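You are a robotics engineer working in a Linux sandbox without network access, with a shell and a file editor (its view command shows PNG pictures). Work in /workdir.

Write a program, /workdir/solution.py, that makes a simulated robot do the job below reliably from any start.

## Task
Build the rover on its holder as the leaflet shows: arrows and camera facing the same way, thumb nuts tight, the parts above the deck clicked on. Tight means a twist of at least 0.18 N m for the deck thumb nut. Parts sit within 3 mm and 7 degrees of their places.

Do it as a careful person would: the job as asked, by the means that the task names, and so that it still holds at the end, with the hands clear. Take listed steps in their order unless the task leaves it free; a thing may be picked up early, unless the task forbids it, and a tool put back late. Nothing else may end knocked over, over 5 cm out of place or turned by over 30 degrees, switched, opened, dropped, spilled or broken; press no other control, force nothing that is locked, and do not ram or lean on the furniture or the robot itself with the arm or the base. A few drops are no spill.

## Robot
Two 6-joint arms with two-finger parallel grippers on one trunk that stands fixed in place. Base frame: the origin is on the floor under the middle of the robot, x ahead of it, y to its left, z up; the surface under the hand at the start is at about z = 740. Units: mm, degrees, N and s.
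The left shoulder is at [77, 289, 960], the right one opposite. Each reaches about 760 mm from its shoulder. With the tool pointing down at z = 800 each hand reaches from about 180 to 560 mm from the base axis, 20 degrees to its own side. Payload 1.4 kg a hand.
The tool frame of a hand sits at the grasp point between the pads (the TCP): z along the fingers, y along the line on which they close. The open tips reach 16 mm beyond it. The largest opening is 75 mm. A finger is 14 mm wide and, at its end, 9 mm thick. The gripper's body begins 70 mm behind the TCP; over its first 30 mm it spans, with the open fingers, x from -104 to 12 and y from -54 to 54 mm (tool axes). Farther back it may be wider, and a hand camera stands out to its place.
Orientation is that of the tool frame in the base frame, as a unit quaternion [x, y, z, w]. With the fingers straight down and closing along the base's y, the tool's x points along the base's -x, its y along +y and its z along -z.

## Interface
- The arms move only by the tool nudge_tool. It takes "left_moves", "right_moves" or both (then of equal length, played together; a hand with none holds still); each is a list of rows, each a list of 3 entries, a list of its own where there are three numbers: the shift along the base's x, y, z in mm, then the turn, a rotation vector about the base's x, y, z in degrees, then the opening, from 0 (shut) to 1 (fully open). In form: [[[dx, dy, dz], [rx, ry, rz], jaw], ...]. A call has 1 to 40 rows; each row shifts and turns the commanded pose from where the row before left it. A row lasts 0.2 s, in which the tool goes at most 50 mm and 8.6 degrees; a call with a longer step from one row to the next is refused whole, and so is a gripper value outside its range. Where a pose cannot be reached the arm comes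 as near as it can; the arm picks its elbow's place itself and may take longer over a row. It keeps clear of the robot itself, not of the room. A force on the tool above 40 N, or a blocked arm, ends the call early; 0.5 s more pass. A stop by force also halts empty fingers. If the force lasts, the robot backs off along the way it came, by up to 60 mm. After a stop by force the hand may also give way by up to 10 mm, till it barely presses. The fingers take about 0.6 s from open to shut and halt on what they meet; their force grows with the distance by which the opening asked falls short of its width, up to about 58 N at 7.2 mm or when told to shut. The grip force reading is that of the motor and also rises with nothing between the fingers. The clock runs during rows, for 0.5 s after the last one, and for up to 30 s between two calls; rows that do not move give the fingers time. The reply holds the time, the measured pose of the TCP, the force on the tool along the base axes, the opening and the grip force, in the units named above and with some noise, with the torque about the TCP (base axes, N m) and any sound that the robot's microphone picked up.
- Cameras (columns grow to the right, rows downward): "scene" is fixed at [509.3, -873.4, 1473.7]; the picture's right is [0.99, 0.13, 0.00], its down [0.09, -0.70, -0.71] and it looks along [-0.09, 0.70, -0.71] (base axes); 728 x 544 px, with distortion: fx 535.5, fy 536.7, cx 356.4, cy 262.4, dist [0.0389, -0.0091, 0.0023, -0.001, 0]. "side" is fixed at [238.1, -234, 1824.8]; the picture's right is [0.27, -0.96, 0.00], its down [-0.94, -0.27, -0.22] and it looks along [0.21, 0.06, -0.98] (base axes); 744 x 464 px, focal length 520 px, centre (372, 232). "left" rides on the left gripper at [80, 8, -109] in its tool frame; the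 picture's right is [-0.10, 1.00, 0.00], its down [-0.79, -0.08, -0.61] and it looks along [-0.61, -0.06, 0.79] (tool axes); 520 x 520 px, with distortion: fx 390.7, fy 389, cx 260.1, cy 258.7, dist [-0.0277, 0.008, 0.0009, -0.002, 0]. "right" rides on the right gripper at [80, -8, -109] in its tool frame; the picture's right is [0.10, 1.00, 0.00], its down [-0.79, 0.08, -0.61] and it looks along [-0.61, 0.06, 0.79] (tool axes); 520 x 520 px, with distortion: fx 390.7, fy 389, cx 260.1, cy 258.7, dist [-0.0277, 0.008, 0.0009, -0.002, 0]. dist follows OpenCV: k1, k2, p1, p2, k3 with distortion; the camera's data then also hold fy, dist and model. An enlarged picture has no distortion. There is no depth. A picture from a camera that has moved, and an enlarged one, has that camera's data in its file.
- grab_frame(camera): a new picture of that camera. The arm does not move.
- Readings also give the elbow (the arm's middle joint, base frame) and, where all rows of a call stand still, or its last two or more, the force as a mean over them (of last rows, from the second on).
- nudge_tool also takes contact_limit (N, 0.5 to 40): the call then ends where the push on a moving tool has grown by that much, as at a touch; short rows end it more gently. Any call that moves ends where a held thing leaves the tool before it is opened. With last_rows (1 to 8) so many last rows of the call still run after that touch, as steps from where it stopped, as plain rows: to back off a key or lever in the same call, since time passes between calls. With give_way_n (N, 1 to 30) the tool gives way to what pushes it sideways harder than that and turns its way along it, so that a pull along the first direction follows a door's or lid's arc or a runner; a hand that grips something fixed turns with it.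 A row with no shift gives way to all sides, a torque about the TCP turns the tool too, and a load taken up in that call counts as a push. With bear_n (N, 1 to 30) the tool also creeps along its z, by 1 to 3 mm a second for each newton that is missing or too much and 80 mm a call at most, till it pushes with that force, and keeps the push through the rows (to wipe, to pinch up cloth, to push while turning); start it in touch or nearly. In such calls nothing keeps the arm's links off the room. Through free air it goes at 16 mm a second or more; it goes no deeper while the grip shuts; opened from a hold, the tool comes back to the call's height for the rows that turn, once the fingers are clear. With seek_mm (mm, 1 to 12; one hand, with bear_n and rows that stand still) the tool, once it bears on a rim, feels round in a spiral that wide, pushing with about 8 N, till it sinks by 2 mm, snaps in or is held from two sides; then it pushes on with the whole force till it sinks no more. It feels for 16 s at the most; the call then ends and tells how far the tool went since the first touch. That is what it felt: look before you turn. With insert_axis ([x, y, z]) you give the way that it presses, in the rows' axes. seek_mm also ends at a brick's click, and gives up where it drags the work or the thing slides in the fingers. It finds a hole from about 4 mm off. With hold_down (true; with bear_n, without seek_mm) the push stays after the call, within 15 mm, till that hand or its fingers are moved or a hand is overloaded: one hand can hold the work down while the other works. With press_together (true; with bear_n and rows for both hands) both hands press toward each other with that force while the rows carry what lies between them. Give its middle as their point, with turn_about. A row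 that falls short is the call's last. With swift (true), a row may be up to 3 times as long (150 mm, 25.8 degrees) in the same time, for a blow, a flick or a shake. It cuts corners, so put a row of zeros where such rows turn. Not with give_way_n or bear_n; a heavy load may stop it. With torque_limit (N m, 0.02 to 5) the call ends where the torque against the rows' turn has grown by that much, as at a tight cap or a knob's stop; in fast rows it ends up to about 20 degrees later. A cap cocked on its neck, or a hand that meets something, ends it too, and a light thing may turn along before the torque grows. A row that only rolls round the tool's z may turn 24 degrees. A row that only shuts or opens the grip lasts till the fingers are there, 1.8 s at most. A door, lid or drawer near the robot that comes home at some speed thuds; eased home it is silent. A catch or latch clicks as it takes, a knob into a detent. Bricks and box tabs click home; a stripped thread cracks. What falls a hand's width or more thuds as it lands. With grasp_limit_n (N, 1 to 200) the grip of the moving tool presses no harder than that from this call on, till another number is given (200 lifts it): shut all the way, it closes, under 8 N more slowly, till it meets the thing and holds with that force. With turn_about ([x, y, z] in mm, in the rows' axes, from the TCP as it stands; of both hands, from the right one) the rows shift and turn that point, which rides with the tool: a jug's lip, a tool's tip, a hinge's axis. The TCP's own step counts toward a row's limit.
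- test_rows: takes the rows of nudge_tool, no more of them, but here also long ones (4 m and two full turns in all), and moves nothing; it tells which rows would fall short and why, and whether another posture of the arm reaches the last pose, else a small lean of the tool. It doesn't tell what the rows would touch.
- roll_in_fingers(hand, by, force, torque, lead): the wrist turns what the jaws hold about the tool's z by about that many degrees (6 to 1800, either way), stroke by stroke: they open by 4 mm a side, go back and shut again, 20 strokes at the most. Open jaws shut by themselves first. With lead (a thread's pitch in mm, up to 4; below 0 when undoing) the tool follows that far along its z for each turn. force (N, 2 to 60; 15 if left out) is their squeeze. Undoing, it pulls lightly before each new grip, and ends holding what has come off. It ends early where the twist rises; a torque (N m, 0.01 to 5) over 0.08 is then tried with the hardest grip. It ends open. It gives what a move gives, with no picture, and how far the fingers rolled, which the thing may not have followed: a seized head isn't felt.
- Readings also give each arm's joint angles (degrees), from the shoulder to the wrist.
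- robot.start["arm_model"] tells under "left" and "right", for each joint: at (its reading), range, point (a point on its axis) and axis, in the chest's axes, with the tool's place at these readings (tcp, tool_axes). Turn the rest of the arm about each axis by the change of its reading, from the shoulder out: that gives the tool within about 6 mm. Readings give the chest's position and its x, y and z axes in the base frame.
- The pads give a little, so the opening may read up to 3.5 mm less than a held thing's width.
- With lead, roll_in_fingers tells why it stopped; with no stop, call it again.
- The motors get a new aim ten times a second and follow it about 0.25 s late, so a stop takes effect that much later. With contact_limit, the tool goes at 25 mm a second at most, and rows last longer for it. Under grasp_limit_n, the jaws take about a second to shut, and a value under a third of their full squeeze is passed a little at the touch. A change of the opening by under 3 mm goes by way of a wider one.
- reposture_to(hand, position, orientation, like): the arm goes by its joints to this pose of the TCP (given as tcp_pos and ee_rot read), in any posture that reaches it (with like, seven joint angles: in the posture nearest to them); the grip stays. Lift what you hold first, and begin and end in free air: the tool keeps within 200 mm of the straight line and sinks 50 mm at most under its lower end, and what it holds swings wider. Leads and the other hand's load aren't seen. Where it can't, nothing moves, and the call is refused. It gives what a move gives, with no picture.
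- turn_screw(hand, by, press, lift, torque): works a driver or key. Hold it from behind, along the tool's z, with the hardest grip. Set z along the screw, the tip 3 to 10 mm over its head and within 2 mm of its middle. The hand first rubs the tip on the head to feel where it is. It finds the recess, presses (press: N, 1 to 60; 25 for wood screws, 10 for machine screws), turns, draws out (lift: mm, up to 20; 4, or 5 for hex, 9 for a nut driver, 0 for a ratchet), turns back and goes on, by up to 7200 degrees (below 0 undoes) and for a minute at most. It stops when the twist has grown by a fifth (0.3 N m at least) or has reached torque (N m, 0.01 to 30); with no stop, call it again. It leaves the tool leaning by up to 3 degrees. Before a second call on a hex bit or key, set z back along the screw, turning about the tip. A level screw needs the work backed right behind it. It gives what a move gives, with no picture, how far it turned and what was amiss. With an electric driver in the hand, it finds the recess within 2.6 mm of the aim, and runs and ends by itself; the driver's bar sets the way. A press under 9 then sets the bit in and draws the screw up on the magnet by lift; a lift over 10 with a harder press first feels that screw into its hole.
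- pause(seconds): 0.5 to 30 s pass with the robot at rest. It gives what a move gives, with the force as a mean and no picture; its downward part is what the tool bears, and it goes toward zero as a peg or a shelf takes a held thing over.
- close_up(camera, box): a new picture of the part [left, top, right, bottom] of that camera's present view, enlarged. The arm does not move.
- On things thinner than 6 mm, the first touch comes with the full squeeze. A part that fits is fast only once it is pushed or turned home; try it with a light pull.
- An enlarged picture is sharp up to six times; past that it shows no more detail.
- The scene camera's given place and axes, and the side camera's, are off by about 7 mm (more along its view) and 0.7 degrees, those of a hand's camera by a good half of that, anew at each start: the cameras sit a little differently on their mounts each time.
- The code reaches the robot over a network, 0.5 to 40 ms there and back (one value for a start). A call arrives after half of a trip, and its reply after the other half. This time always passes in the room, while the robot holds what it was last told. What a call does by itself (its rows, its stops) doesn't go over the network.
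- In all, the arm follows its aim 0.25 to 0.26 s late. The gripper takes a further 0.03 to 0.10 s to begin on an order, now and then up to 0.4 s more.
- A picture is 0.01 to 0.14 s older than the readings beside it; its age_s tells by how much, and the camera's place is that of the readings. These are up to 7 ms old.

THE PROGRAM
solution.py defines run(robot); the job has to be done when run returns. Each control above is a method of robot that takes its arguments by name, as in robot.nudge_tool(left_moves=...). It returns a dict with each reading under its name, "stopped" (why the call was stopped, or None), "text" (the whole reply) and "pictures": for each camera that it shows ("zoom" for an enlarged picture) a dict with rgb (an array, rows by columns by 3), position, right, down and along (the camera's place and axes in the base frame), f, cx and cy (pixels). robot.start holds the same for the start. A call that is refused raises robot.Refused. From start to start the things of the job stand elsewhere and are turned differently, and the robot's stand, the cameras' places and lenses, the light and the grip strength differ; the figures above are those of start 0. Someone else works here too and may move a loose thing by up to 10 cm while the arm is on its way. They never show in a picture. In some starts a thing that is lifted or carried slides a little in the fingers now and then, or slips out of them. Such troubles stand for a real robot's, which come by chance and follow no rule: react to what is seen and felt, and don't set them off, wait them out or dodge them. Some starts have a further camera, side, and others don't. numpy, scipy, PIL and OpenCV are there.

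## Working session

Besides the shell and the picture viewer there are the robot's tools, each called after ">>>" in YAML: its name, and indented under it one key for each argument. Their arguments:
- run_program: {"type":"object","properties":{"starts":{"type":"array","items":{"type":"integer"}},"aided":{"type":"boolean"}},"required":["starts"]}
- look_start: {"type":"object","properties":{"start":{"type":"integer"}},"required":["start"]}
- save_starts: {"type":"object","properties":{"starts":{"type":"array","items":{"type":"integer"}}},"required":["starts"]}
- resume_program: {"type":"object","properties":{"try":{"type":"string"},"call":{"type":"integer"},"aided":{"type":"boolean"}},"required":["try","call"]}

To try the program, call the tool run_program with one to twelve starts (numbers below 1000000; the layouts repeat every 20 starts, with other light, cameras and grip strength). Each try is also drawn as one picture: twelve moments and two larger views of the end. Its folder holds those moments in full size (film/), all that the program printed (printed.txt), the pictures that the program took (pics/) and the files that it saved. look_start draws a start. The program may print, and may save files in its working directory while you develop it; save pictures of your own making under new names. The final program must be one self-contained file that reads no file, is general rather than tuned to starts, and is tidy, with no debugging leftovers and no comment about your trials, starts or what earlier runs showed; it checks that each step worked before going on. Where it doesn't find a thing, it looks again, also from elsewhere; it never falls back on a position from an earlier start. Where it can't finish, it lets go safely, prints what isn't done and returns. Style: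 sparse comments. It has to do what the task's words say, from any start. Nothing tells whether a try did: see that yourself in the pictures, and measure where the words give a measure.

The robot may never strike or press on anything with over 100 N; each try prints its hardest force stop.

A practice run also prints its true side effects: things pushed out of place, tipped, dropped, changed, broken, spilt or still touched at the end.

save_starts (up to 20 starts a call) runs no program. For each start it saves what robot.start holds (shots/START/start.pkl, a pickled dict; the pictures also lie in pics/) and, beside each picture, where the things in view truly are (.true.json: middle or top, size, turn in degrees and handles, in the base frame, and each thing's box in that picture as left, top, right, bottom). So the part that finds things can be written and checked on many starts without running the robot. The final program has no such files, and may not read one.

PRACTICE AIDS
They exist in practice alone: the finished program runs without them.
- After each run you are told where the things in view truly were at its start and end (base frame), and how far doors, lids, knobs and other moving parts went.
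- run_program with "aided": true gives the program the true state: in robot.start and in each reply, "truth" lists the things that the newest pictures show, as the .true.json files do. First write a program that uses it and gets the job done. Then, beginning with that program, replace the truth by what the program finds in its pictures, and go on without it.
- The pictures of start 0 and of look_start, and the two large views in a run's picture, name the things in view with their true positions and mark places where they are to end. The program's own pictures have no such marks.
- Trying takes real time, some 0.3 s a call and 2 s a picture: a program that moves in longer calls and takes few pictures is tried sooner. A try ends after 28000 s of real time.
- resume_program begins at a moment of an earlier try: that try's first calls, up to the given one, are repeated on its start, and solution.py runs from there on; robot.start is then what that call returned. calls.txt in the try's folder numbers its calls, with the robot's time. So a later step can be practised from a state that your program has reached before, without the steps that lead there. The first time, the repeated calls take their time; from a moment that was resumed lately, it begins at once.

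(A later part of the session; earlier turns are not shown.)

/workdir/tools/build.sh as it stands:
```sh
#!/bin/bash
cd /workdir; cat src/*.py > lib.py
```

```bash
cd /workdir; cat src/55_steps.py src/60_survey.py src/65_seek.py
```

```text
# ---------------------------------------------------------------- the leaflet's steps

class Step:
    """Where the parts of a kind sit on their base, how deep they go in, and how far they have sunk once they are surely in."""

    def __init__(self, kind, base, seats, depth, drop=3.5, **limits):
        self.kind, self.base, self.seats, self.depth, self.entered = kind, base, seats, depth, depth - drop
        self.hover, self.limits = depth + 22, {'steepest': 50, 'ease': 32, 'care': 1.4, **limits}
        self.gauged = kind not in (BATTERY, DRIVE, DECK)

    def site(self, world, thing, T, **options):
        return Site(world, thing, T, [(self.depth + 12) * UP], **self.limits, **options)


STEPS = [
    Step(BATTERY, CHASSIS, [flat(0, -3.9, 0)], 8),
    Step(DRIVE, CHASSIS, [flat(0, 0, 0, 120 * k) @ flat(0, 72.2, 0) for k in range(3)], 7.6),
    Step(SPACER, CHASSIS, [pose(at) for at in STUDS], STUD_TOP, ease=21),
    Step(DECK, CHASSIS, [flat(0, 0, DECK_TOP)], 13.3, 4.8, ease=20),
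    Step(NUT, DECK, [pose(at) for at in STUDS], 9.3, 2, ease=22, least_bend=SUPPLE, turning=True),
    Step(BUTTON, DECK, [flat(*BUTTON_PEG, 0)], 10, 5.5, ease=22, least_bend=SUPPLE, turning=True),
    Step(BOARD, DECK, [flat(0, 52, 4)], 7),
    Step(MAST, DECK, [flat(*MAST_PEG, 0)], 23),
    Step(CAMERA, MAST, [flat(0, 0, 86.2)], 9),
]


def choose(world, arms, step, things, seats, rover):
    """The next Move toward filling one of the seats, and the seat's number if it ends there."""
    starts = {thing: Site(world, thing, thing.T, way_out(world, thing)) for thing in things}
    ends = {(thing, k): step.site(world, thing, T) for thing in things for k, T in seats.items()}
    best, limit = (None, None), np.inf
    for (thing, k), end in ends.items():
        move = best_move(arms, starts[thing], end, limit)
        if move:
            best, limit = (move, k), move.cost
    for thing in sorted(things, key=lambda t: min(starts[t].effort(arm).min() for arm in arms)):
        if limit < 2.2:
            break
        k = min(seats, key=lambda k: min(ends[thing, k].effort(arm).min() for arm in arms))
        move = staged_move(world, arms, thing, starts[thing], ends[thing, k], rover)
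        if move and move.cost + 0.6 < limit:
            return move, None
    return best


def half_done(world, arms, step, things, seats):
    """A Move for a part that already lies on one of the seats, and that seat's number."""
    for thing, (k, seat) in itertools.product(things, seats.items()):
        offs = pose_twist(inv(seat) @ thing.T @ step.kind.twins)
        if np.any((norm(offs[:, :2]) < 6) & (np.abs(offs[:, 2] - step.depth / 2) < step.depth / 2 + 6) & (norm(offs[:, 3:]) < 15)):
            return best_move(arms, step.site(world, thing, thing.T), step.site(world, thing, seat)), k
    return None, None


# ---------------------------------------------------------------- looking over the table

PARK = np.array([-30, 5, 100, 75, 90, -30.0])


class Unfinished(Exception):
    pass


def stance(arm, turn, reach, height, slant):
    place = pose([60, -300 * arm.side, 0]) @ flat(0, 0, 0, arm.side * turn)
    return solve(arm.side, place @ pose((reach, 0, height), spin(1, 180 - slant)))


def spread(choices, count, first):
    """Some joint angles that differ widely, in an order that makes short moves."""
    weights = np.array([1, 1, 1, 1.5, 1.5, 0.7])
    chosen = [choices[np.argmin(norm((choices - first) * weights))]]
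    while len(chosen) < count:
        chosen.append(choices[np.argmax(np.min([norm((choices - q) * weights) for q in chosen], 0))])
    ordered = [chosen.pop(0)]
    while chosen:
        ordered.append(chosen.pop(int(np.argmin([norm((q - ordered[-1]) * weights) for q in chosen]))))
    return ordered


class Shot:
    """A picture kept with the arm's readings, so that it can be placed again once the arm is better known."""

    def __init__(self, arm, point=None, radius=None):
        self.arm, self.picture = arm, arm.snap(point, radius)
        self.q, self.strain, self.gap = arm.q.copy(), arm.strain(), round(arm.gap)

    def view(self):
        tool = self.arm.tool_at(self.q, self.strain)
        return View(self.picture, tool @ self.arm.camera, self.arm.wood, [(hand_shape(self.gap), tool)])


class Surveyor:
    """Finds the things, and how the arms differ from their readings."""

    def __init__(self, robot):
        self.arms, self.world = [Arm(robot, 'left'), Arm(robot, 'right')], World()
        self.active = self.chassis = self.held = self.hold = self.sure_hold = None
        self.fitted, self.dropped = {}, set()

    def use(self, arm):
        if self.active not in (None, arm):
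            self.travel(self.active, PARK)
            arm.refresh(0)
        self.active = arm

    def travel(self, arm, q):
        self.use(arm)
        arm.refresh()
        q = np.clip(q, LOWER + [1, 1, 3, 1, 1, 1], UPPER - 1)
        way, arm.drift = route(self.world, arm, q, self.held, self.hold), np.zeros(3)
        return arm.go(way, 150 if self.held else 200, hold=3)

    def sweep(self, arm, shift=0.0):
        """Pictures along a near arc and then a far one, which stays over the table that the near one showed."""
        shots, first = [], -38 if arm.side > 0 else -12
        for turn in np.linspace(first, 45, 3) + shift:
            self.travel(arm, stance(arm, turn, 270, 1015, 0))
            shots.append(Shot(arm))
        if arm.wood is None:
            arm.wood = wood_hue([shot.picture for shot in shots])
            self.find_fingers(shots[0])
        table = ConvexHull(np.vstack([GRID[Map([shot.view() for shot in shots]).table], CHEST[:, :2], [[300, 300], [300, -300]]]))
        for turn in np.linspace(50, first, 4 if arm.side > 0 else 3) + shift:
            for reach in (380, 320, 260):
                q = stance(arm, turn, reach, 1060, 20)
                if (apply(arm.tool_at(q), BODY.points)[:, :2] @ table.equations[:, :2].T + table.equations[:, 2]).max() < 15:
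                    break
            self.travel(arm, q)
            shots.append(Shot(arm))
        return shots

    @staticmethod
    def find_fingers(shot):
        arm, hand = shot.arm, hand_shape(shot.gap)
        view, nominal = View(shot.picture, np.eye(4), arm.wood), inv(arm.mount)
        T = slide(view, Shape(hand.solids[:4]), [nominal], 10, level=False)[0]
        fit = refine(view, hand, T, information(T, 4, 0.25, about=arm.mount[:3, 3]), nominal)
        if fit.found > 0.6:
            arm.camera = inv(fit.T)

    def roomy(self, arm, choices, least=14):
        """Those of the joint angles at which hand and arm are well clear of everything."""
        points = self.world.points(np.array([400, 0, 800]), 1000, 12)
        tools = arm.tool_at(choices)
        room = np.minimum(hand_room(tools, SPAN, points, points), link_room(arm, choices, points))
        return choices[room > least]

    def calibrate(self, arm):
        """Look at the chassis from several sides; its first sighting fixes the frame for both arms."""
        centre = self.chassis.T[:3, 3]
        choices = np.vstack([arm.vantages(centre, distance, rise=5) for distance in (260, 320)])
        choices = self.roomy(arm, choices[arm.tool_at(choices)[:, 2, 3] > TABLE + 160])
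        sightings, shots = [], []
        for count in (6, 5):
            for q in spread(choices, count, arm.q) if len(choices) and len(sightings) < 5 else ():
                self.travel(arm, q)
                shot = Shot(arm, centre, 150 if sightings else 170)
                shots.append(shot)
                view, T = shot.view(), self.chassis.T
                poses = [T @ flat(0, 0, 0, yaw) for yaw in (-6, -3, 0, 3, 6)]
                T = slide(view, CHASSIS.shape, poses, 45, level=False)[0]
                fit = refine(view, CHASSIS.shape, T, information(T, 10, 3), reaches=(14, 10, 8, 6, 4, 3, 2.5))
                if fit.found > 0.38 and fit.seen > 0.4:
                    sightings.append((shot.q, shot.strain, inv(view.T) @ fit.T, self.chassis.T))
                    arm.calibrate(sightings)
                    self.chassis.T = self.chassis.T @ inv(fit.T) @ by_arrow(view, CHASSIS, fit.T)
        if len(sightings) < 3:
            raise Unfinished(f'the {arm.name} camera could not make out the chassis')
        return shots

    def survey(self):
        for arm in self.arms:
            arm.synchronise()
            arm.go(PARK)
        shots = []
        for shift in (0, -14, 10):
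            shots += [shot for arm in self.arms for shot in self.sweep(arm, shift)]
            self.chassis = self.world.find_plate([shot.view() for shot in shots], CHASSIS)
            if self.chassis:
                break
        else:
            raise Unfinished('the chassis was not found')
        self.chassis.T = flat(*self.chassis.T[:2, 3], CHASSIS_TOP, yaw_of(self.chassis.T))
        self.world.find_plate([shot.view() for shot in shots], DECK)
        self.world.chart([shot.view() for shot in shots])
        for arm in self.arms[::-1]:
            shots += self.calibrate(arm)
        self.take_stock([shot.view() for shot in shots])

    def take_stock(self, views):
        world = self.world
        world.things, world.doubts = [t for t in world.things if not t.loose and t.kind is not REST], []
        if not any(t.kind is DECK for t in world.things):
            world.find_plate(views, DECK)
        world.chart(views)
        world.notice(views)
        world.find_rest(views)


# ---------------------------------------------------------------- finding things again

class Lost(Exception):
    """A part is not where it was thought to be."""

    def __init__(self, thing):
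        super().__init__(f'a {thing.kind.name} is not where it was')
        self.thing = thing


class Seeker(Surveyor):
    @property
    def plate(self):
        return self.fitted.get((DECK, 0), self.chassis)

    def look(self, arm, point=None):
        """A view; for a point near the rover, the arm's place is corrected by where the view shows the rover."""
        shot = Shot(arm)
        view = shot.view()
        if point is None or norm((point - self.plate.middle)[:2]) > 190:
            return view
        seen = self.sight(view, self.plate, pose(point), 0.5)
        if seen is None:
            return view
        arm.drift = arm.drift + point - seen[:3, 3]
        return shot.view()

    def sight(self, view, base, goal, least=0.3):
        """The goal as this arm must reach for it, going by where the view shows its base."""
        others = self.world.bodies(base.middle, 60, [base])
        prior = information(base.T, (3, 3, 2), (0.4, 0.4, 0.6), about=apply(inv(base.T), goal[:3, 3]))
        fit = refine(view, base.shape, base.T, prior, blockers=others, reaches=(12, 9, 6, 4, 3, 2.5), count=500)
        if fit.found < least + 0.15 and fit.seen > 0.05:
            T = slide(view, base.shape, [base.T], 9, others)[0]
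            other = refine(view, base.shape, T, prior, base.T, others, (9, 6, 4, 3, 2.5), 500)
            fit = max(fit, other, key=lambda f: f.found)
        say('base', pose_twist(inv(goal) @ fit.T @ inv(base.T) @ goal), fit.found, fit.seen, view=view, item=(base.shape, fit.T))
        return fit.T @ inv(base.T) @ goal if fit.found > least and fit.seen > 0.05 else None

    def peer(self, point, distance, count):
        """Views of a point from some different sides."""
        for arm in sorted(self.arms, key=lambda a: norm(a.home[:3, 3] - point) - 150 * (a is self.active)):
            choices = arm.vantages(point, distance, slants=(10, 25, 40, 52), rise=13)
            choices = choices[arm.tool_at(choices)[:, 2, 3] > TABLE + 0.4 * distance]
            if len(choices) and len(choices := self.roomy(arm, choices)):
                for q in spread(choices, count, arm.q):
                    self.travel(arm, q)
                    yield self.look(arm, point)
                return

    def lose(self, thing):
        self.world.things.remove(thing)
        if clearance(thing.kind, thing.T) > 9:
            self.dropped.add(thing.kind)
        return Lost(thing)

    def may_topple(self, kind):
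        return kind in self.dropped or kind not in (NUT, BOARD)

    def locate(self, arm, thing):
        """Look at a thing and at its neighbours."""
        world, view = self.world, self.look(arm, thing.middle)
        fit = world.refit(view, thing, 16)
        if not confirming(fit) and (fit.seen > 0.25 or fit.wooden > 0.7):
            floor = TABLE + max(clearance(thing.kind, grounded(thing.kind, thing.T)), 0)
            others = world.bodies(thing.middle, 130, [thing])
            other = search(view, thing.kind, thing.middle, 30, others, self.may_topple(thing.kind), floor)
            say('search', other.found, other.match, other.seen, view=view, item=(thing.shape, other.T))
            if convincing(other):
                thing.T = other.T
            elif fit.seen > 0.45 or fit.wooden > 0.7 or thing.misses:
                raise self.lose(thing)
        world.review(view, [t for t in world.near(thing.middle, 70, [thing]) if t.loose or t.kind is REST])

    def hunting_views(self, kind, last):
        """Views of ever less likely places for a missing part."""
        if last is not None:
            yield from self.peer(np.r_[last[:2], TABLE], 340, 3)
        for shift in (-10, 8):
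            doubts = [spot for spot in self.world.doubts if spot[2][kind.colour] > 0.12]
            for place, _, _ in sorted(doubts, key=lambda spot: -spot[2][kind.colour])[:5]:
                yield from self.peer(np.r_[place, TABLE], 240, 1)
            for arm in self.arms:
                yield from (shot.view() for shot in self.sweep(arm, shift))
            for way in range(shift, 360 + shift, 60):
                yield from self.peer(apply(self.chassis.T, spin(2, way) @ [110, 0, -28]), 280, 1)

    def hunt(self, kind, count, last=None):
        """Look round until so many loose parts of the kind are known; tells whether they are."""
        world, views = self.world, []
        for view in self.hunting_views(kind, last):
            views.append(view)
            say('hunt', kind.name, view=view)
            world.review(view, [t for t in world.near(view.T[:3, 3], 400) if t.loose], [kind] * self.may_topple(kind))
            if kind is DECK:
                world.find_plate(views[-3:], DECK)
            elif kind in self.dropped and len(world.loose(kind)) < count:
                world.notice_aloft(view, kind, self.plate)
            if len(world.loose(kind)) >= count:
                return True
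        return False
```

```bash
cd /workdir; cat src/70_skills.py src/75_fit_in.py
```

```text
# ---------------------------------------------------------------- taking and leaving things

def centred(hold, grasp):
    """The nearest pose in the hand that the closed fingers allow."""
    off = pose_twist(hold @ grasp)
    return twist_pose(off * [1, 0, 1, 0, 1, 0]) @ inv(grasp)


def close(A, B, shift, turn):
    off = pose_twist(inv(A) @ B)
    return norm(off[:3]) < shift and norm(off[3:]) < turn


class Handler(Seeker):
    def approach(self, move):
        """Bring the open hand over the thing and look; gives the move as it can be made from there."""
        arm, thing = move.arm, move.thing
        self.use(arm)
        for _ in range(3):
            arm.jaw = min(move.opening + 10, SPAN)
            above = standoff(self.world, thing.T @ move.grasp, move.way_in, arm.jaw)
            if not self.travel(arm, arm.nearest_joints(above[None])[0]):
                break
            self.locate(arm, thing)
            better = best_move([arm], Site(self.world, thing, thing.T, way_out(self.world, thing), above), move.end)
            if better is None:
                break
            move = better
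            if close(above, standoff(self.world, thing.T @ move.grasp, move.way_in, arm.jaw), 22, 18):
                return move
        thing.fail(thing.T @ move.grasp)
        return None

    def reach(self, move):
        """Lower the fingers round the thing; tells whether they stand well."""
        arm, thing = move.arm, move.thing
        arm.jaw = move.opening
        for tolerance, shares in ((0, (1, 0.75, 0.48)), (1, (0.36, 0)), (1.3, [0]), (1.8, [0]), (2.3, [0])):
            path = [shifted(thing.T @ move.grasp, share * move.way_in) for share in shares]
            arm.glide(path, 25 if tolerance else 50)
            if arm.held_off(path[-1]):
                say('held off', arm.tool[:3, 3] - path[-1][:3, 3])
                return False
            view, others = self.look(arm, None if tolerance else thing.middle), self.world.bodies(thing.middle, 110, [thing])
            level = ramp(unit(thing.middle - view.T[:3, 3])[2], -0.5, -0.1)
            prior = information(thing.T, (3, 3, 3 * level + 1.5), (1, 1, 2), about=thing.shape.centre)
            fit = refine(view, thing.shape, thing.T, prior, grounded(thing.kind, thing.T), others, (12, 8, 5, 4, 3, 2.5))
            off = pose_twist(inv(arm.tool) @ fit.T @ move.grasp)
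            say('at grasp', off, fit.found, fit.match, fit.T[2, 3] - grounded(thing.kind, fit.T)[2, 3], view=view, item=(thing.shape, fit.T))
            if fit.found < 0.35 or fit.match < 0.4 or tolerance and off[2] > 7:
                return False
            thing.T = fit.T
            if np.all(np.abs(off) < tolerance * np.array([2, 2.2, 2, 2.5, 5, 2.5])):
                return True
        return False

    def grip(self, move):
        """Close the fingers on the thing; tells whether the hand has it."""
        move = self.approach(move)
        if move is None:
            return False
        arm, thing = move.arm, move.thing
        if self.reach(move):
            self.hold = self.sure_hold = centred(inv(arm.tool) @ thing.T, move.grasp)
            arm.set_jaw(move.width - 0.5, 0)
            say('closed', arm.gap - move.width)
            if -4.5 < arm.gap - move.width < 3:
                self.held, self.move = thing, move
                arm.load = (WEIGHTS.get(thing.kind, 0.15), apply(self.hold, thing.shape.centre))
                return True
            arm.set_jaw(move.opening)
        thing.fail(thing.T @ move.grasp)
        arm.glide([shifted(arm.tool, move.way_in)])
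        return False

    def take(self, move):
        """Pick the thing up; tells whether the hand has it."""
        if not self.grip(move):
            return False
        self.active.glide([shifted(self.active.tool, shift) for shift in self.move.start.way_out], hold=0)
        self.check_grip()
        return True

    def drag(self, thing):
        """Draw a thing that no hand can take into the open, but not a button by its cap; tells whether that could be done."""
        if thing.kind is BUTTON and thing.T[2, 2] > 0.7:
            return False
        plan = best_drag(self.world, self.arms, thing, self.chassis.T)
        for _ in range(3):
            if plan is None:
                return False
            arm, tool, way_in, shift = plan
            self.use(arm)
            arm.jaw, above = 0.0, standoff(self.world, tool, way_in, 0)
            say('== drag', thing.kind.name, thing.middle, arm.name, arm.rough_joints(tool), shift, arm.robot.t)
            self.travel(arm, arm.nearest_joints(above[None])[0])
            self.locate(arm, thing)
            plan = best_drag(self.world, [arm], thing, self.chassis.T, tool)
            if plan and close(above, standoff(self.world, plan[1], plan[2], 0), 25, 20):
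                self.draw(thing, *plan)
                return True
            plan = plan or best_drag(self.world, self.arms, thing, self.chassis.T)
        return False

    def draw(self, thing, arm, tool, way_in, shift):
        """Press the shut fingertips on the thing and slide it along."""
        arm.glide([shifted(tool, share * way_in) for share in (1, 0.4)], 40)
        if not arm.held_off(shifted(tool, 0.4 * way_in)):
            before = thing.middle
            self.world.refit(self.look(arm, before), thing, 8)
            tool = shifted(tool, thing.middle - before)
            arm.glide([shifted(tool, 4 * UP), shifted(tool, -5 * UP)], 20)
            say('pressed', arm.tool[:3, 3] - tool[:3, 3], view=self.look(arm), item=(thing.shape, thing.T))
        if not arm.held_off(tool):
            path = drag_path(arm, arm.tool, shift[None], np.linspace(0, 1, 2 + int(norm(shift) / 5))[1:])[:, 0]
            arm.rub(path, apply(path, [[0, 0, 16]])[:, 0], 3.5)
            moved = apply(arm.tool, [0, 0, 16]) - apply(tool, [0, 0, 16])
            say('dragged', moved, shift)
            thing.T = shifted(thing.T, moved * [1, 1, 0] * (1 if moved[2] > -5 else 0.4))
        arm.glide([shifted(arm.tool, way_in), standoff(self.world, arm.tool, way_in, 0)])
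        thing.failures, thing.misses = thing.failures + [tool], 0
        self.locate(arm, thing)

    def check_grip(self):
        arm, thing = self.active, self.held
        thing.T = arm.tool @ self.hold
        if arm.gap < self.move.width - 7:
            self.held, arm.load = None, NO_LOAD
            self.dropped.add(thing.kind)
            raise self.lose(thing)

    def carry(self, T):
        """Bring the held thing to a pose, or as near to it as the arm can."""
        arm = self.active
        self.travel(arm, arm.nearest_joints((T @ inv(self.hold))[None])[0])
        self.check_grip()

    def lower(self, goal, heights, speed):
        """Move the held thing straight through some heights over its goal; gives its offset from that."""
        self.active.glide([shifted(goal, z * UP) @ inv(self.hold) for z in heights], speed, point=goal[:3, 3])
        self.check_grip()
        off = np.r_[self.held.T[:3, 3] - goal[:3, 3], pose_twist(inv(goal) @ self.held.T)[3:]]
        say('   at', off)
        return off

    def measure_hold(self, view):
        """Find how the thing sits in the fingers now; tells whether the view showed that."""
        arm, thing, grasp = self.active, self.held, self.move.grasp
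        tool, others = arm.tool, self.world.bodies(thing.middle, 60, [thing])

        def pulled(hold, sideways=3.0, tilt=5.0):
            T, across = tool @ centred(hold, grasp), unit(np.cross(tool[:3, 1], UP))
            axes = np.c_[across, tool[:3, 1], np.cross(across, tool[:3, 1])]
            prior = information(T, (sideways, 0.6, 3), (0.6, tilt, 0.8), axes, apply(grasp, [0, 0, 9]))
            return refine(view, thing.shape, tool @ hold, prior, T, others, (10, 7, 5, 4, 3, 2.5))

        fit = pulled(self.sure_hold, *((0.6, 0.5) if thing.shape.radius < 30 else (3, 1.2 if thing.kind is DRIVE else 0.6)))
        if fit.found < 0.75:
            turns = pose((0, 0, 9)) @ pose(R=spin(1, np.arange(-48, 49, 6))) @ pose((0, 0, -9))
            poses = slide(view, thing.shape, tool @ turns @ self.hold, 14, level=False)[:4] if fit.found < 0.62 else []
            other = max((pulled(hold) for hold in [self.hold] + [inv(tool) @ T for T in poses]), key=lambda f: f.found)
            if other.found > max(fit.found + 0.12, 0.5):
                say('slid', fit.found, pose_twist(inv(tool) @ fit.T @ grasp))
                fit, self.sure_hold = other, inv(tool) @ other.T
        say('hold', pose_twist(inv(tool) @ fit.T @ grasp), fit.found, fit.match, fit.seen, view=view, item=(thing.shape, fit.T))
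        if fit.found > 0.35:
            self.hold, thing.T = inv(tool) @ fit.T, fit.T
        return fit.found > 0.35

    def as_held(self):
        """The grasp that the hand really has."""
        return Grasps(self.held.kind, [inv(self.hold)], [self.move.width], [0])

    def open_hand(self):
        arm = self.active
        arm.load = NO_LOAD
        arm.relax()
        arm.set_jaw(self.move.release)
        self.held = None

    def let_go(self):
        self.open_hand()
        self.active.glide([shifted(self.active.tool, self.move.way_back)])

    def put_down(self, planned=True):
        """Leave the held thing on the table: where the move meant it to go if that can be, else at the nearest free place."""
        arm, thing, move = self.active, self.held, self.move
        for _ in range(3):
            if not planned:
                site = resting_site(self.world, arm, thing, self.chassis.T, self.as_held())
                if site is None:
                    raise Unfinished(f'there is no place to put the {thing.kind.name} down')
                move.end_at(site, 0, inv(self.hold))
            before = self.hold
            self.carry(shifted(move.goal, 30 * UP))
            self.measure_hold(self.look(arm))
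            planned = close(before, self.hold, 6, 6)
            if planned:
                break
        self.lower(move.goal, (16, -7), 30)
        self.let_go()
        thing.T, thing.misses = pose(np.r_[thing.T[:2, 3], move.goal[2, 3]], move.goal[:3, :3]), 0


# ---------------------------------------------------------------- fitting parts

TIGHT = 0.34


class Fitter(Handler):
    def rehearse(self, step, base, move):
        """Sight the base from where the hand will hold a part that hides it."""
        arm = move.arm
        self.travel(arm, arm.nearest_joints(shifted(move.goal @ move.grasp, step.hover * UP)[None])[0])
        goal = self.sight(self.look(arm), base, move.goal)
        if goal is not None:
            move.end = step.site(self.world, move.thing, goal, favoured=goal @ move.grasp)

    def goal_in(self, view, base):
        return self.move.goal if self.held.kind is DECK else self.sight(view, base, self.move.goal)

    def line_up(self, step, base):
        """Hold the thing over its seat and measure both; gives the goal, or None if this grasp will not do."""
        arm, thing, move = self.active, self.held, self.move
        for _ in range(3):
            if not close(thing.T, shifted(move.goal, step.hover * UP), 9, 4):
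                self.carry(shifted(move.goal, step.hover * UP))
            view = self.look(arm)
            if not self.measure_hold(view):
                return None
            site = step.site(self.world, thing, move.end.T, favoured=move.goal @ inv(self.hold), grasps=self.as_held())
            if move.end_at(site, 0, inv(self.hold)) == np.inf:
                return None
            if close(thing.T, shifted(move.goal, step.hover * UP), 12, 9):
                return self.goal_in(view, base)
        return None

    def gauge(self, step, goal):
        """Set the held thing down beside its hole: the height at which it stops tells how far from the camera it really is."""
        arm, site = self.active, self.move.end
        sides = pose(goal[:3, 3] + np.outer([5.5, -5.5], arm.tool[:3, 1] * [1, 1, 0]), goal[:3, :3])
        beside = sides[np.argmax(hand_room(shifted(sides, step.depth * UP) @ inv(self.hold), self.move.width, site.fine, site.coarse))]
        error = step.depth - 0.3 - self.lower(beside, (step.depth + 10, step.depth - 9), 25)[2]
        sight = unit(self.held.T[:3, 3] - (arm.tool @ arm.camera)[:3, 3])
        say('gauge', error, sight)
        if abs(error) < 6:
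            self.hold = inv(arm.tool) @ shifted(self.held.T, error * sight * sight[2] / (sight[2] ** 2 + 0.05))
        self.lower(beside, [step.depth + 14], 50)

    def insert(self, step, base):
        """Put the held thing into its seat and make it fast; tells whether that worked."""
        for count in range(5):
            goal = self.line_up(step, base)
            if goal is None:
                return False
            self.active.sound = None
            if step.gauged:
                self.gauge(step, goal)
            if step.kind is BUTTON:
                goal = shifted(goal, spin(2, 137 * count)[:, 0] * min(0.4 * count, 1))
            off = self.lower(goal, (step.depth + 10, step.depth - 7), 25)
            entered = off[2] < step.entered and norm(off[:2]) < 4.5 or step.kind is BUTTON
            if not entered and off[2] < step.depth + 7:
                entered = self.feel_for_hole(goal, step.entered if step.gauged else off[2] - 3, 137 * count) or step.kind is NUT
            if entered and self.make_fast(step, base, goal):
                return True
            self.withdraw(step, goal)
        return False

    def make_fast(self, step, base, goal):
        if step.kind is BUTTON:
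            return self.twist_on(step, base, goal)
        return (self.screw if step.kind is NUT else self.press_home)(step, base, self.below(goal))

    def below(self, goal):
        """The goal, shifted to right under the held thing."""
        return pose(np.r_[self.held.T[:2, 3], goal[2, 3]], goal[:3, :3])

    def withdraw(self, step, goal):
        """Lift the held thing off its seat, a little at a time; if it sticks, leave it there rather than lift the rover."""
        thing = self.held
        while thing.T[2, 3] < goal[2, 3] + step.depth - 1.5:
            if self.bears_pull() and self.bears_pull():
                self.let_go()
                raise Lost(thing)
        self.active.relax()
        self.lower(pose(np.r_[thing.T[:2, 3], goal[2, 3]], thing.T[:3, :3]), [step.hover], 60)

    def feel_for_hole(self, goal, height, heading=0):
        """Slide the held thing round in a widening spiral; tells whether it sank below the height or was caught."""
        arm, thing = self.active, self.held
        rim, places = thing.T[2, 3], []
        for turns in np.arange(0, 4, 0.5)[:, None] + np.linspace(0, 0.5, 7)[1:]:
            points = np.r_[goal[:2, 3], rim] + spin(2, heading - 360 * turns)[:, :, 0] * (0.4 + turns[:, None])
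            arm.rub(pose(points, goal[:3, :3]) @ inv(self.hold), points[0], 3.0, min(0.15 + 0.1 * turns[0], 0.4))
            self.check_grip()
            places.append(thing.T[:2, 3])
            say('   rub', thing.T[:3, 3] - goal[:3, 3], points[-1] - goal[:3, 3])
            if thing.T[2, 3] < goal[2, 3] + height or turns[0] > 1.2 and norm(np.diff(places[-3:], axis=0)).max() < 1.7:
                return True
        return False

    def press_home(self, step, base, goal):
        """Guide the entered thing down and press it in; on the deck it must click."""
        arm, thing = self.active, self.held
        for height in (step.depth - 22, -1):
            if -2 < height < thing.T[2, 3] - goal[2, 3] - 4:
                off = self.lower(goal, [height], 35)
                if off[2] > height + 5.5 and self.feel_for_hole(goal, off[2] - 3):
                    off = self.lower(goal, [height], 35)
                if off[2] > height + 5.5 or norm(off[:2]) > 4.5:
                    return False
        for force in (4,) if step.base is CHASSIS else (7, 12, 17):
            if force < 15 or not arm.clicked:
                arm.push(-force * UP, goal[:3, 3])
                self.check_grip()
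        return (step.base is CHASSIS or arm.clicked or self.bears_pull()) and self.seated(base)

    def bears_pull(self):
        arm = self.active
        arm.relax()
        before = arm.tool[2, 3]
        arm.glide([shifted(arm.tool, 7 * UP)], 20)
        self.check_grip()
        rise = arm.tool[2, 3] - before
        say('pull', rise)
        arm.relax()
        return rise < 3.5

    def seated(self, base):
        view = self.look(self.active)
        self.measure_hold(view)
        goal = self.goal_in(view, base)
        off = pose_twist(inv(self.move.goal if goal is None else goal) @ self.held.T)
        say('seated', off)
        if self.active.clicked or self.held.kind is SPACER:
            return norm(off[:2]) < 6 and off[2] < 5
        return norm(off[:2]) < 6 and off[2] < 4 and norm(off[3:5]) < 4

    def arc(self, goal, grasp):
        """Joint angles for the longest clockwise turn about the goal's axis, in steps of 3 degrees."""
        arm, site = self.active, self.move.end
        tools = goal @ pose(R=spin(2, np.arange(240, -241, -3.0))) @ grasp
        q = arm.joints_for(tools)
        room = hand_room(tools, self.move.width + 12, site.fine, site.coarse)
        ends = np.r_[-1, np.nonzero((leeway(q) < 3) | (q[:, 2] < SUPPLE - 3) | (room < min(1, room[80] - 0.5)))[0], len(q)]
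        return q[ends[ends < 80].max() + 1:ends[ends > 80].min()]

    def ahead(self, arc):
        """What is left of an arc."""
        return arc[np.argmin(np.abs(arc[:, 5] - self.active.q[5])) + 1:]

    def twist_on(self, step, base, goal):
        """Turn the button on its peg until its square socket sinks over that; where it catches, ease off and push."""
        arm, thing, pull = self.active, self.held, np.zeros(3)
        for turn in range(0, 101, 5):
            aim = shifted(goal, pull) @ flat(0, 0, 0, -turn)
            if leeway(arm.joints_for(aim @ inv(self.hold))) < 1:
                break
            off = self.lower(aim, [-2], 25)
            pull[:2] = np.clip(0.9 * pull[:2] - 0.5 * (thing.T - goal)[:2, 3], -5, 5)
            say('   off', (thing.T - goal)[:3, 3])
            wedged = off[5] > 1.3 and turn > 0
            if off[2] > step.entered and (wedged or off[2] < step.depth - 2.6):
                arm.push(-8 * UP, goal[:3, 3], arm.joints_for(thing.T @ flat(0, 0, 0, 3 * wedged) @ inv(self.hold), arm.strain()))
                self.check_grip()
                say('eased', thing.T[2, 3] - goal[2, 3])
            if thing.T[2, 3] < goal[2, 3] + step.entered:
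                return self.press_home(step, base, self.below(goal @ flat(0, 0, 0, yaw_of(inv(goal) @ thing.T))))
            if off[5] > 3:
                break
        return False

    def screw(self, step, base, goal):
        """Start the nut on its thread, then run it down stroke by stroke and tighten it."""
        arm, move, fresh = self.active, self.move, self.move.start.T[2, 3] < goal[2, 3] - 10
        stroke = arm.paced(self.ahead(self.arc(self.held.T, inv(self.hold))), 90)
        arm.follow(stroke, 2, joint_torques(arm.side, stroke, -3.5 * UP, goal[:3, 3]), torque_limit=0.2)
        self.check_grip()
        say('started', self.held.T[:3, 3] - goal[:3, 3], len(stroke))
        if not self.bears_pull():
            return False
        goal = self.below(goal)
        self.held.T, turned, free_run = goal, 0, 1500 * fresh
        arc = self.arc(shifted(goal, 2 * UP), move.grasp)
        while turned < 3600:
            self.open_hand()
            arm.refresh(250)
            arm.go(arc[len(arc) - len(self.ahead(arc)) - 1::-1], 100)
            arm.set_jaw(0)
            say('regrip', arm.gap - move.width, turned, (arm.tool @ inv(move.grasp))[:3, 3] - goal[:3, 3])
            if abs(arm.gap - move.width) > 5:
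                self.let_go()
                raise self.lose(move.thing)
            turned += 3 * len(arc)
            speed, limit = (100, 0.2) if turned < free_run else (65, 0.13)
            while len(self.ahead(arc)) > 2 and not arm.go(self.ahead(arc), speed, torque_limit=limit):
                if self.tighten(arc):
                    return True
            say('stroke', 100 * arm.torque)
        raise Unfinished('a thumb nut did not get tight')

    def tighten(self, arc):
        """Turn on in small steps while the nut resists; tells whether it is tight."""
        arm = self.active
        for count, q in enumerate(self.ahead(arc)):
            arm.follow([q], hold=3)
            say('tighten', arm.q[5], arm.aim[5] - arm.q[5], 100 * arm.torque, arm.gap)
            if arm.torque[2] > TIGHT:
                return True
            if count > 2 and arm.torque[2] < 0.12:
                break
        return False
```

```bash
cd /workdir; cat src/80_main.py; cat tools/harness.py; cat tools/digest.py
```

```text
# ---------------------------------------------------------------- the job

class Job(Fitter):
    tries = 0

    def base_of(self, step):
        return self.chassis if step.base is CHASSIS else self.fitted[step.base, 0]

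    def open_seats(self, step):
        return {k: self.base_of(step).T @ seat for k, seat in enumerate(step.seats) if (step.kind, k) not in self.fitted}

    def foresee(self, step):
        """The parts as they will sit by the time of a step, and that step's seats."""
        bases, parts = {CHASSIS: self.chassis.T}, []
        for earlier in STEPS:
            seats = bases[earlier.base] @ np.array(earlier.seats)
            if earlier is step:
                return parts, seats
            bases[earlier.kind] = seats[0]
            parts += [Thing(earlier.kind, T) for T in seats]

    def set_aside(self, thing):
        """Bring a thing to a place where the rover will not be in the way; tells whether there was a way to."""
        step = next(step for step in STEPS if step.kind is thing.kind)
        parts, seats = self.foresee(step)
        later, start = self.world.changed([], parts), Site(self.world, thing, thing.T, way_out(self.world, thing))
        move = thing.misses < 3 and staged_move(later, self.arms, thing, start, step.site(later, thing, seats[0]), self.chassis.T)
        if not move:
            return self.drag(thing)
        say('== aside', thing.kind.name, thing.middle, move.arm.name, move.cost, move.goal[:3, 3], self.arms[0].robot.t)
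        if self.take(move):
            self.put_down()
        return True

    def missing(self, kind):
        return KIT.get(kind, 1) - sum(fitted is kind for fitted, _ in self.fitted) - len(self.world.loose(kind))

    def hemmed_in(self, thing, step, later):
        distance = norm((thing.middle - self.chassis.middle)[:2])
        if distance > 260 or distance < 145 and step.base is not CHASSIS:
            return distance < 145
        cost = taking_cost(later, self.arms, thing)
        return cost > EASY and (distance < 180 or cost > taking_cost(self.world, self.arms, thing) + 1)

    def make_room(self, step):
        """Find a step's parts, and bring out those that the growing rover would put beyond the hands."""
        world, kinds = self.world, [earlier.kind for earlier in STEPS[:STEPS.index(step)]]
        if self.missing(step.kind) > 0:
            self.hunt(step.kind, KIT.get(step.kind, 1))
        for _ in range(7):
            checkpoint(self, step)
            later = world.changed([t for t in world.things if t.loose and t.kind in kinds], self.foresee(step)[0])
            hemmed = [t for t in world.loose(step.kind) if self.hemmed_in(t, step, later)]
            try:
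                if not any(map(self.set_aside, hemmed)):
                    return
            except Lost as lost:
                self.recover(lost.thing)

    def recover(self, thing):
        say('LOST', thing.kind.name, thing.middle)
        if self.missing(thing.kind) > 0:
            self.hunt(thing.kind, len(self.world.loose(thing.kind)) + 1, thing.middle)

    def free(self, things):
        """Change the place of one of the things, or else of a neighbour that may be in the way."""
        neighbours = [other for thing in things for other in self.world.near(thing.middle, 60, things) if other.loose]
        if not any(map(self.drag, things)) and not any(map(self.set_aside, neighbours)):
            raise Unfinished(f'a {things[0].kind.name} lies where no hand can take it')

    def advance(self, step):
        """Fit one part, or at least bring it where it can be fitted from."""
        world, base, seats = self.world, self.base_of(step), self.open_seats(step)
        if not world.loose(step.kind) and not self.hunt(step.kind, 1):
            raise Unfinished(f'a {step.kind.name} was not found')
        things = world.loose(step.kind)
        move, k = half_done(world, self.arms, step, things, seats)
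        started = move is not None
        if not started:
            move, k = choose(world, self.arms, step, things, seats, self.chassis.T)
            if move is None or move.thing.misses > 2:
                return self.free(things if move is None else [move.thing])
        thing = move.thing
        say('==', step.kind.name, thing.middle, move.arm.name, 'seat', k, move.cost, angle((thing.T @ move.grasp)[:3, 2], -UP), angle((move.goal @ move.grasp)[:3, 2], -UP), self.arms[0].robot.t, started)
        if step.kind is DECK and k is not None:
            self.rehearse(step, base, move)
        if not (self.grip(move) if started else self.take(move)):
            return None
        if k is None:
            return self.put_down()
        if started and self.finish_off(step, base) or self.insert(step, base):
            self.let_go()
            thing.T = seats[k]
            if self.active.sound != 'pop':
                thing.loose, self.fitted[step.kind, k] = False, thing
            return None
        thing.failures.append(self.move.goal @ self.move.grasp)
        return self.put_down(planned=False)

    def finish_off(self, step, base):
        """Make a part fast that was found on its seat, or else lift it off that."""
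        move, self.active.sound = self.move, None
        move.goal = min(move.goal @ step.kind.twins, key=lambda T: norm(pose_twist(inv(T) @ self.held.T)[3:]))
        if self.make_fast(step, base, move.goal):
            return True
        self.withdraw(step, move.goal)
        return False

    def inspect(self, plate):
        """Look over the parts on a plate, and count out again those that are not in their seats."""
        world = self.world
        unseen = {key: t for key, t in self.fitted.items() if t.middle[2] > plate.T[2, 3] and t is not plate}
        for view in self.peer(plate.middle + 20 * UP, 300, 6):
            T = self.sight(view, plate, plate.T)
            for key, thing in list(unseen.items()) if T is not None else ():
                seat = T @ inv(plate.T) @ thing.T
                fit = refine(view, thing.shape, seat, information(seat, 1.5, 1.5), blockers=world.bodies(thing.middle, 130, [thing]))
                say('inspect', thing.kind.name, pose_twist(inv(seat) @ fit.T), fit.found, fit.match, fit.seen, view=view, item=(thing.shape, fit.T))
                if fit.found > 0.45 and fit.match > 0.55 and fit.seen > 0.4 and close(seat, fit.T, 3.5, 6):
                    del unseen[key]
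            if not unseen:
                break
        for key in unseen:
            say('NOT SEATED', key[0].name)
            self.lose(self.fitted.pop(key))
        return not unseen

    def carry_out(self, step):
        while self.open_seats(step):
            checkpoint(self, step)
            self.tries += 1
            if self.tries > 24 + 3 * len(self.fitted):
                raise Unfinished(f'the {step.kind.name} could not be fitted')
            try:
                self.advance(step)
            except Lost as lost:
                self.recover(lost.thing)

    def build(self):
        for step in STEPS[1:]:
            self.make_room(step)
        for steps in (STEPS[:3], STEPS[3:]):
            for _ in range(3):
                for step in steps:
                    self.carry_out(step)
                if self.inspect(self.plate):
                    break
            else:
                raise Unfinished('not all parts were seen in their seats')

    def clear_hands(self):
        """Leave what is held where it is fast, or else on the table, and draw the arm back."""
        if self.held and self.bears_pull():
            self.let_go()
        elif self.held:
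            self.put_down(planned=False)
        if self.active:
            self.travel(self.active, PARK)

    def left_to_do(self):
        counts = {step.kind.name: sum((step.kind, k) not in self.fitted for k in range(len(step.seats))) for step in STEPS}
        return ', '.join(f'{count} x {name}' for name, count in counts.items() if count)


def attempt(action):
    """Tells whether the action ran to its end."""
    try:
        action()
    except Exception as problem:
        say('FAILED', traceback.format_exc())
        print(f'Interrupted: {problem}')
        return False
    return True


def run(robot):
    job = Job(robot)
    if attempt(job.survey):
        for _ in range(3):
            if attempt(job.build) or not attempt(job.clear_hands):
                break
    attempt(job.clear_hands)
    print(f'Not fitted: {job.left_to_do()}.' if job.left_to_do() else 'The rover is built.')
import sys,os,pickle,copyreg,time,json,traceback,io
import lib
from lib import *
np.set_printoptions(suppress=True,precision=2,linewidth=170)
NAMED={k:v for k,v in vars(lib).items() if isinstance(v,Kind)}
NAMED.update({k+'.shape':v.shape for k,v in list(NAMED.items())})
IDS={id(v):k for k,v in NAMED.items()}
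class Pk(pickle.Pickler):
    def persistent_id(self,o):
        if isinstance(o,Spy): return 'robot'
        return IDS.get(id(o))
def dump(o,f):
    with open(f,'wb') as h: Pk(h).dump(o)
def load(f,robot=None):
    class U(pickle.Unpickler):
        def persistent_load(self,k): return robot if k=='robot' else NAMED[k]
    return U(open(f,'rb')).load()
class Spy:
    def __init__(s,robot,n=0): s.r=robot; s.n=n; s.start=robot.start; s.Refused=robot.Refused; s.t=robot.start.get('time',0); s.log=[]
    def __getattr__(s,k):
        f=getattr(s.r,k)
        def g(**kw):
            if s.n>1450: raise SystemExit('dev budget')
            s.n+=1; r=f(**kw); s.t=r.get('time',s.t); s.last=r if 'left_tcp_pos' in r else s.last
            s.log.append((s.n,k,kw,{a:b for a,b in r.items() if a!='pictures'}))
            if k not in('close_up','grab_frame') and heard(r['text']): say(k,'TEXT',heard(r['text']))
            return r
        return g
CUR={}
START=int(os.getcwd().split('start')[1]) if '_start' in os.getcwd() else None
def fmt(x):
    if isinstance(x,np.ndarray): return '['+' '.join(f'{v:.1f}' for v in x.ravel())+']'
    return f'{x:.2f}' if isinstance(x,(float,np.floating)) else str(x)
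def say(*a,view=None,item=None):
    spy=CUR.get('spy'); n=spy.n if spy else 0; line=f'{n} '+' '.join(map(fmt,a))
    if 'log' in CUR: CUR['log'].write(line+'\n'); CUR['log'].flush()
    else: print(line)
    if view is not None and spy:
        os.makedirs('views',exist_ok=True); V=CUR.setdefault('view',[None,[]])
        if V[0] is not view: V[:]=[view,[]]
        V[1].append((line,item)); dump((dict(rgb=view.rgb,f=view.f[0],fy=view.f[1],cx=view.c[0]+.5,cy=view.c[1]+.5),view.T,view.wood,view.blockers,V[1]),f'views/{n}.pkl')
def checkpoint(job,step=None):
    if 'spy' in CUR: dump(job,f"ck{CUR['spy'].n}.pkl")
def heard(t): return ' '.join(l for l in t.split('\n') if not l.startswith(('left_','right_','left joints','right joints','time','chest','stops so')))[:400]
lib.traceback=traceback; lib.heard=heard; lib.say=say; lib.checkpoint=checkpoint
def getview(run,n):
    p,T,w,bl,items=load(f'/workdir/runs/{run}/views/{n}.pkl'); return View(p,T,w,bl),items
def begin(robot):
    """a Job, fresh or from the checkpoint named in /workdir/resume.txt (run call)"""
    CUR['log']=open('say.txt','w')
    if robot.start['time']>0:
        run,n=[l.split() for l in open('/workdir/resume.txt') if l.split()[0].endswith(f'start{START}')][-1]; spy=CUR['spy']=Spy(robot,int(n)); f=f'/workdir/runs/{run}/ck{n}.pkl'
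        if os.path.exists(f): job=load(f,spy)
        else:
            job=load(f"/tmp/w{run.split('start')[1]}.pkl",spy)
        job.__class__=Job; job.__dict__.setdefault('fitted',{}); job.__dict__.setdefault('held',None); job.__dict__.setdefault('hold',None)
        for a in job.arms:
            a.robot=spy; a.sound=None; a.read(robot.start); a.__dict__.pop('sag',None); a.__dict__.setdefault('load',(0.,np.zeros(3)))
    else:
        spy=CUR['spy']=Spy(robot); job=Job(spy); job.survey()
    return job
def finish():
    spy=CUR['spy']; dump(spy.log,'calls.pkl'); print('calls',spy.n,'cpu',round(time.process_time()))

lib.Arm.drift=np.zeros(3); lib.Surveyor.dropped=set()
# one line per attempt: what happened
import sys,re
for run in sys.argv[1:]:
    print('#####',run); cur=None; out=[]
    for l in open(f'/workdir/runs/{run}/say.txt'):
        w=l.split()
        if len(w)<2: continue
        if w[1]=='==':
            m=re.match(r'(\d+) == (.*?) \[(.*?)\] (\w)\w+ (.*)',l); r=m.group(5).split()
            t=r[-2] if r[-1] in('True','False') else r[-1]
            out.append(f"\n{m.group(1)} t{float(t):.0f} {m.group(2).replace('wheel ','').replace('thumb ','').replace('driver ','').replace('stop ','')} {m.group(4)}"+(f" s{r[1][0]} c{float(r[2]):.1f} {float(r[3]):.0f}/{float(r[4]):.0f}" if r[0]=='seat' else '')+(' HALF' if r[-1]=='True' else '')+':')
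        elif w[1]=='at' and w[2]=='grasp': out.append('g')
        elif w[1]=='at': out.append('v')
        elif w[1] in('closed',): out.append(f' C{float(w[2]):.0f} ')
        elif w[1]=='hold': out.append('h')
        elif w[1]=='rub': out.append('r')
        elif w[1]=='seek': out.append('S')
        elif w[1]=='seated': out.append('!')
        elif w[1]=='pull': out.append(f'p{float(w[2]):.0f}')
        elif w[1]=='regrip': out.append('o')
        elif w[1]=='tighten': out.append('t')
        elif w[1]=='hunt': out.append('?')
        elif w[1]=='inspect': out.append('' if out and out[-1] in('',' I') else ' I')
        elif w[1]=='moving': out.append('m')
        elif w[1] in('LOST','gone','NOT','FAILED','refused'): out.append(' '+w[1]+('('+w[2][:6]+')' if len(w)>2 and w[1] in('gone','NOT') else '')+' ')
        elif 'TEXT' in l:
            t=l.split('TEXT')[1].strip()
            out.append('*' if 'snap' in t else 'T' if 'twist' in t or 'torque' in t else '' if 'seek' in t or 'sank' in t or 'felt' in t else '<'+t[:28]+'>')
    print(''.join(out).strip())
```

```bash
cd /workdir; time ./py dev/fake.py 6 17 12 2>&1 | tail -70; tools/build.sh; df -h /workdir /tmp | cat; du -sh runs
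```

```text
[array([393.41, -55.54, 747.22]), array([398.09, 152.43, 747.21]), array([ 350.61, -138.28,  747.2 ])] [ 465.95 -171.14  770.  ]
6 18 21s mb nut>r1.0; mb nut>l1.9;  board>r3.6; | 8s |;  drive c6.5
17 20 19s mb nut drag [-40.  69.]; | 5s |; mb nut c6.4
12 21 21s  board drag [ 21. -77.];  board>r3.4; | 9s |; camera c6.7
Filesystem      Size  Used Avail Use% Mounted on
/dev/vda        252G   12G   70G  15% /
/dev/vda        252G   12G   70G  15% /
11G	runs
real	1m2.184s
user	1m0.708s
sys	0m1.095s
```

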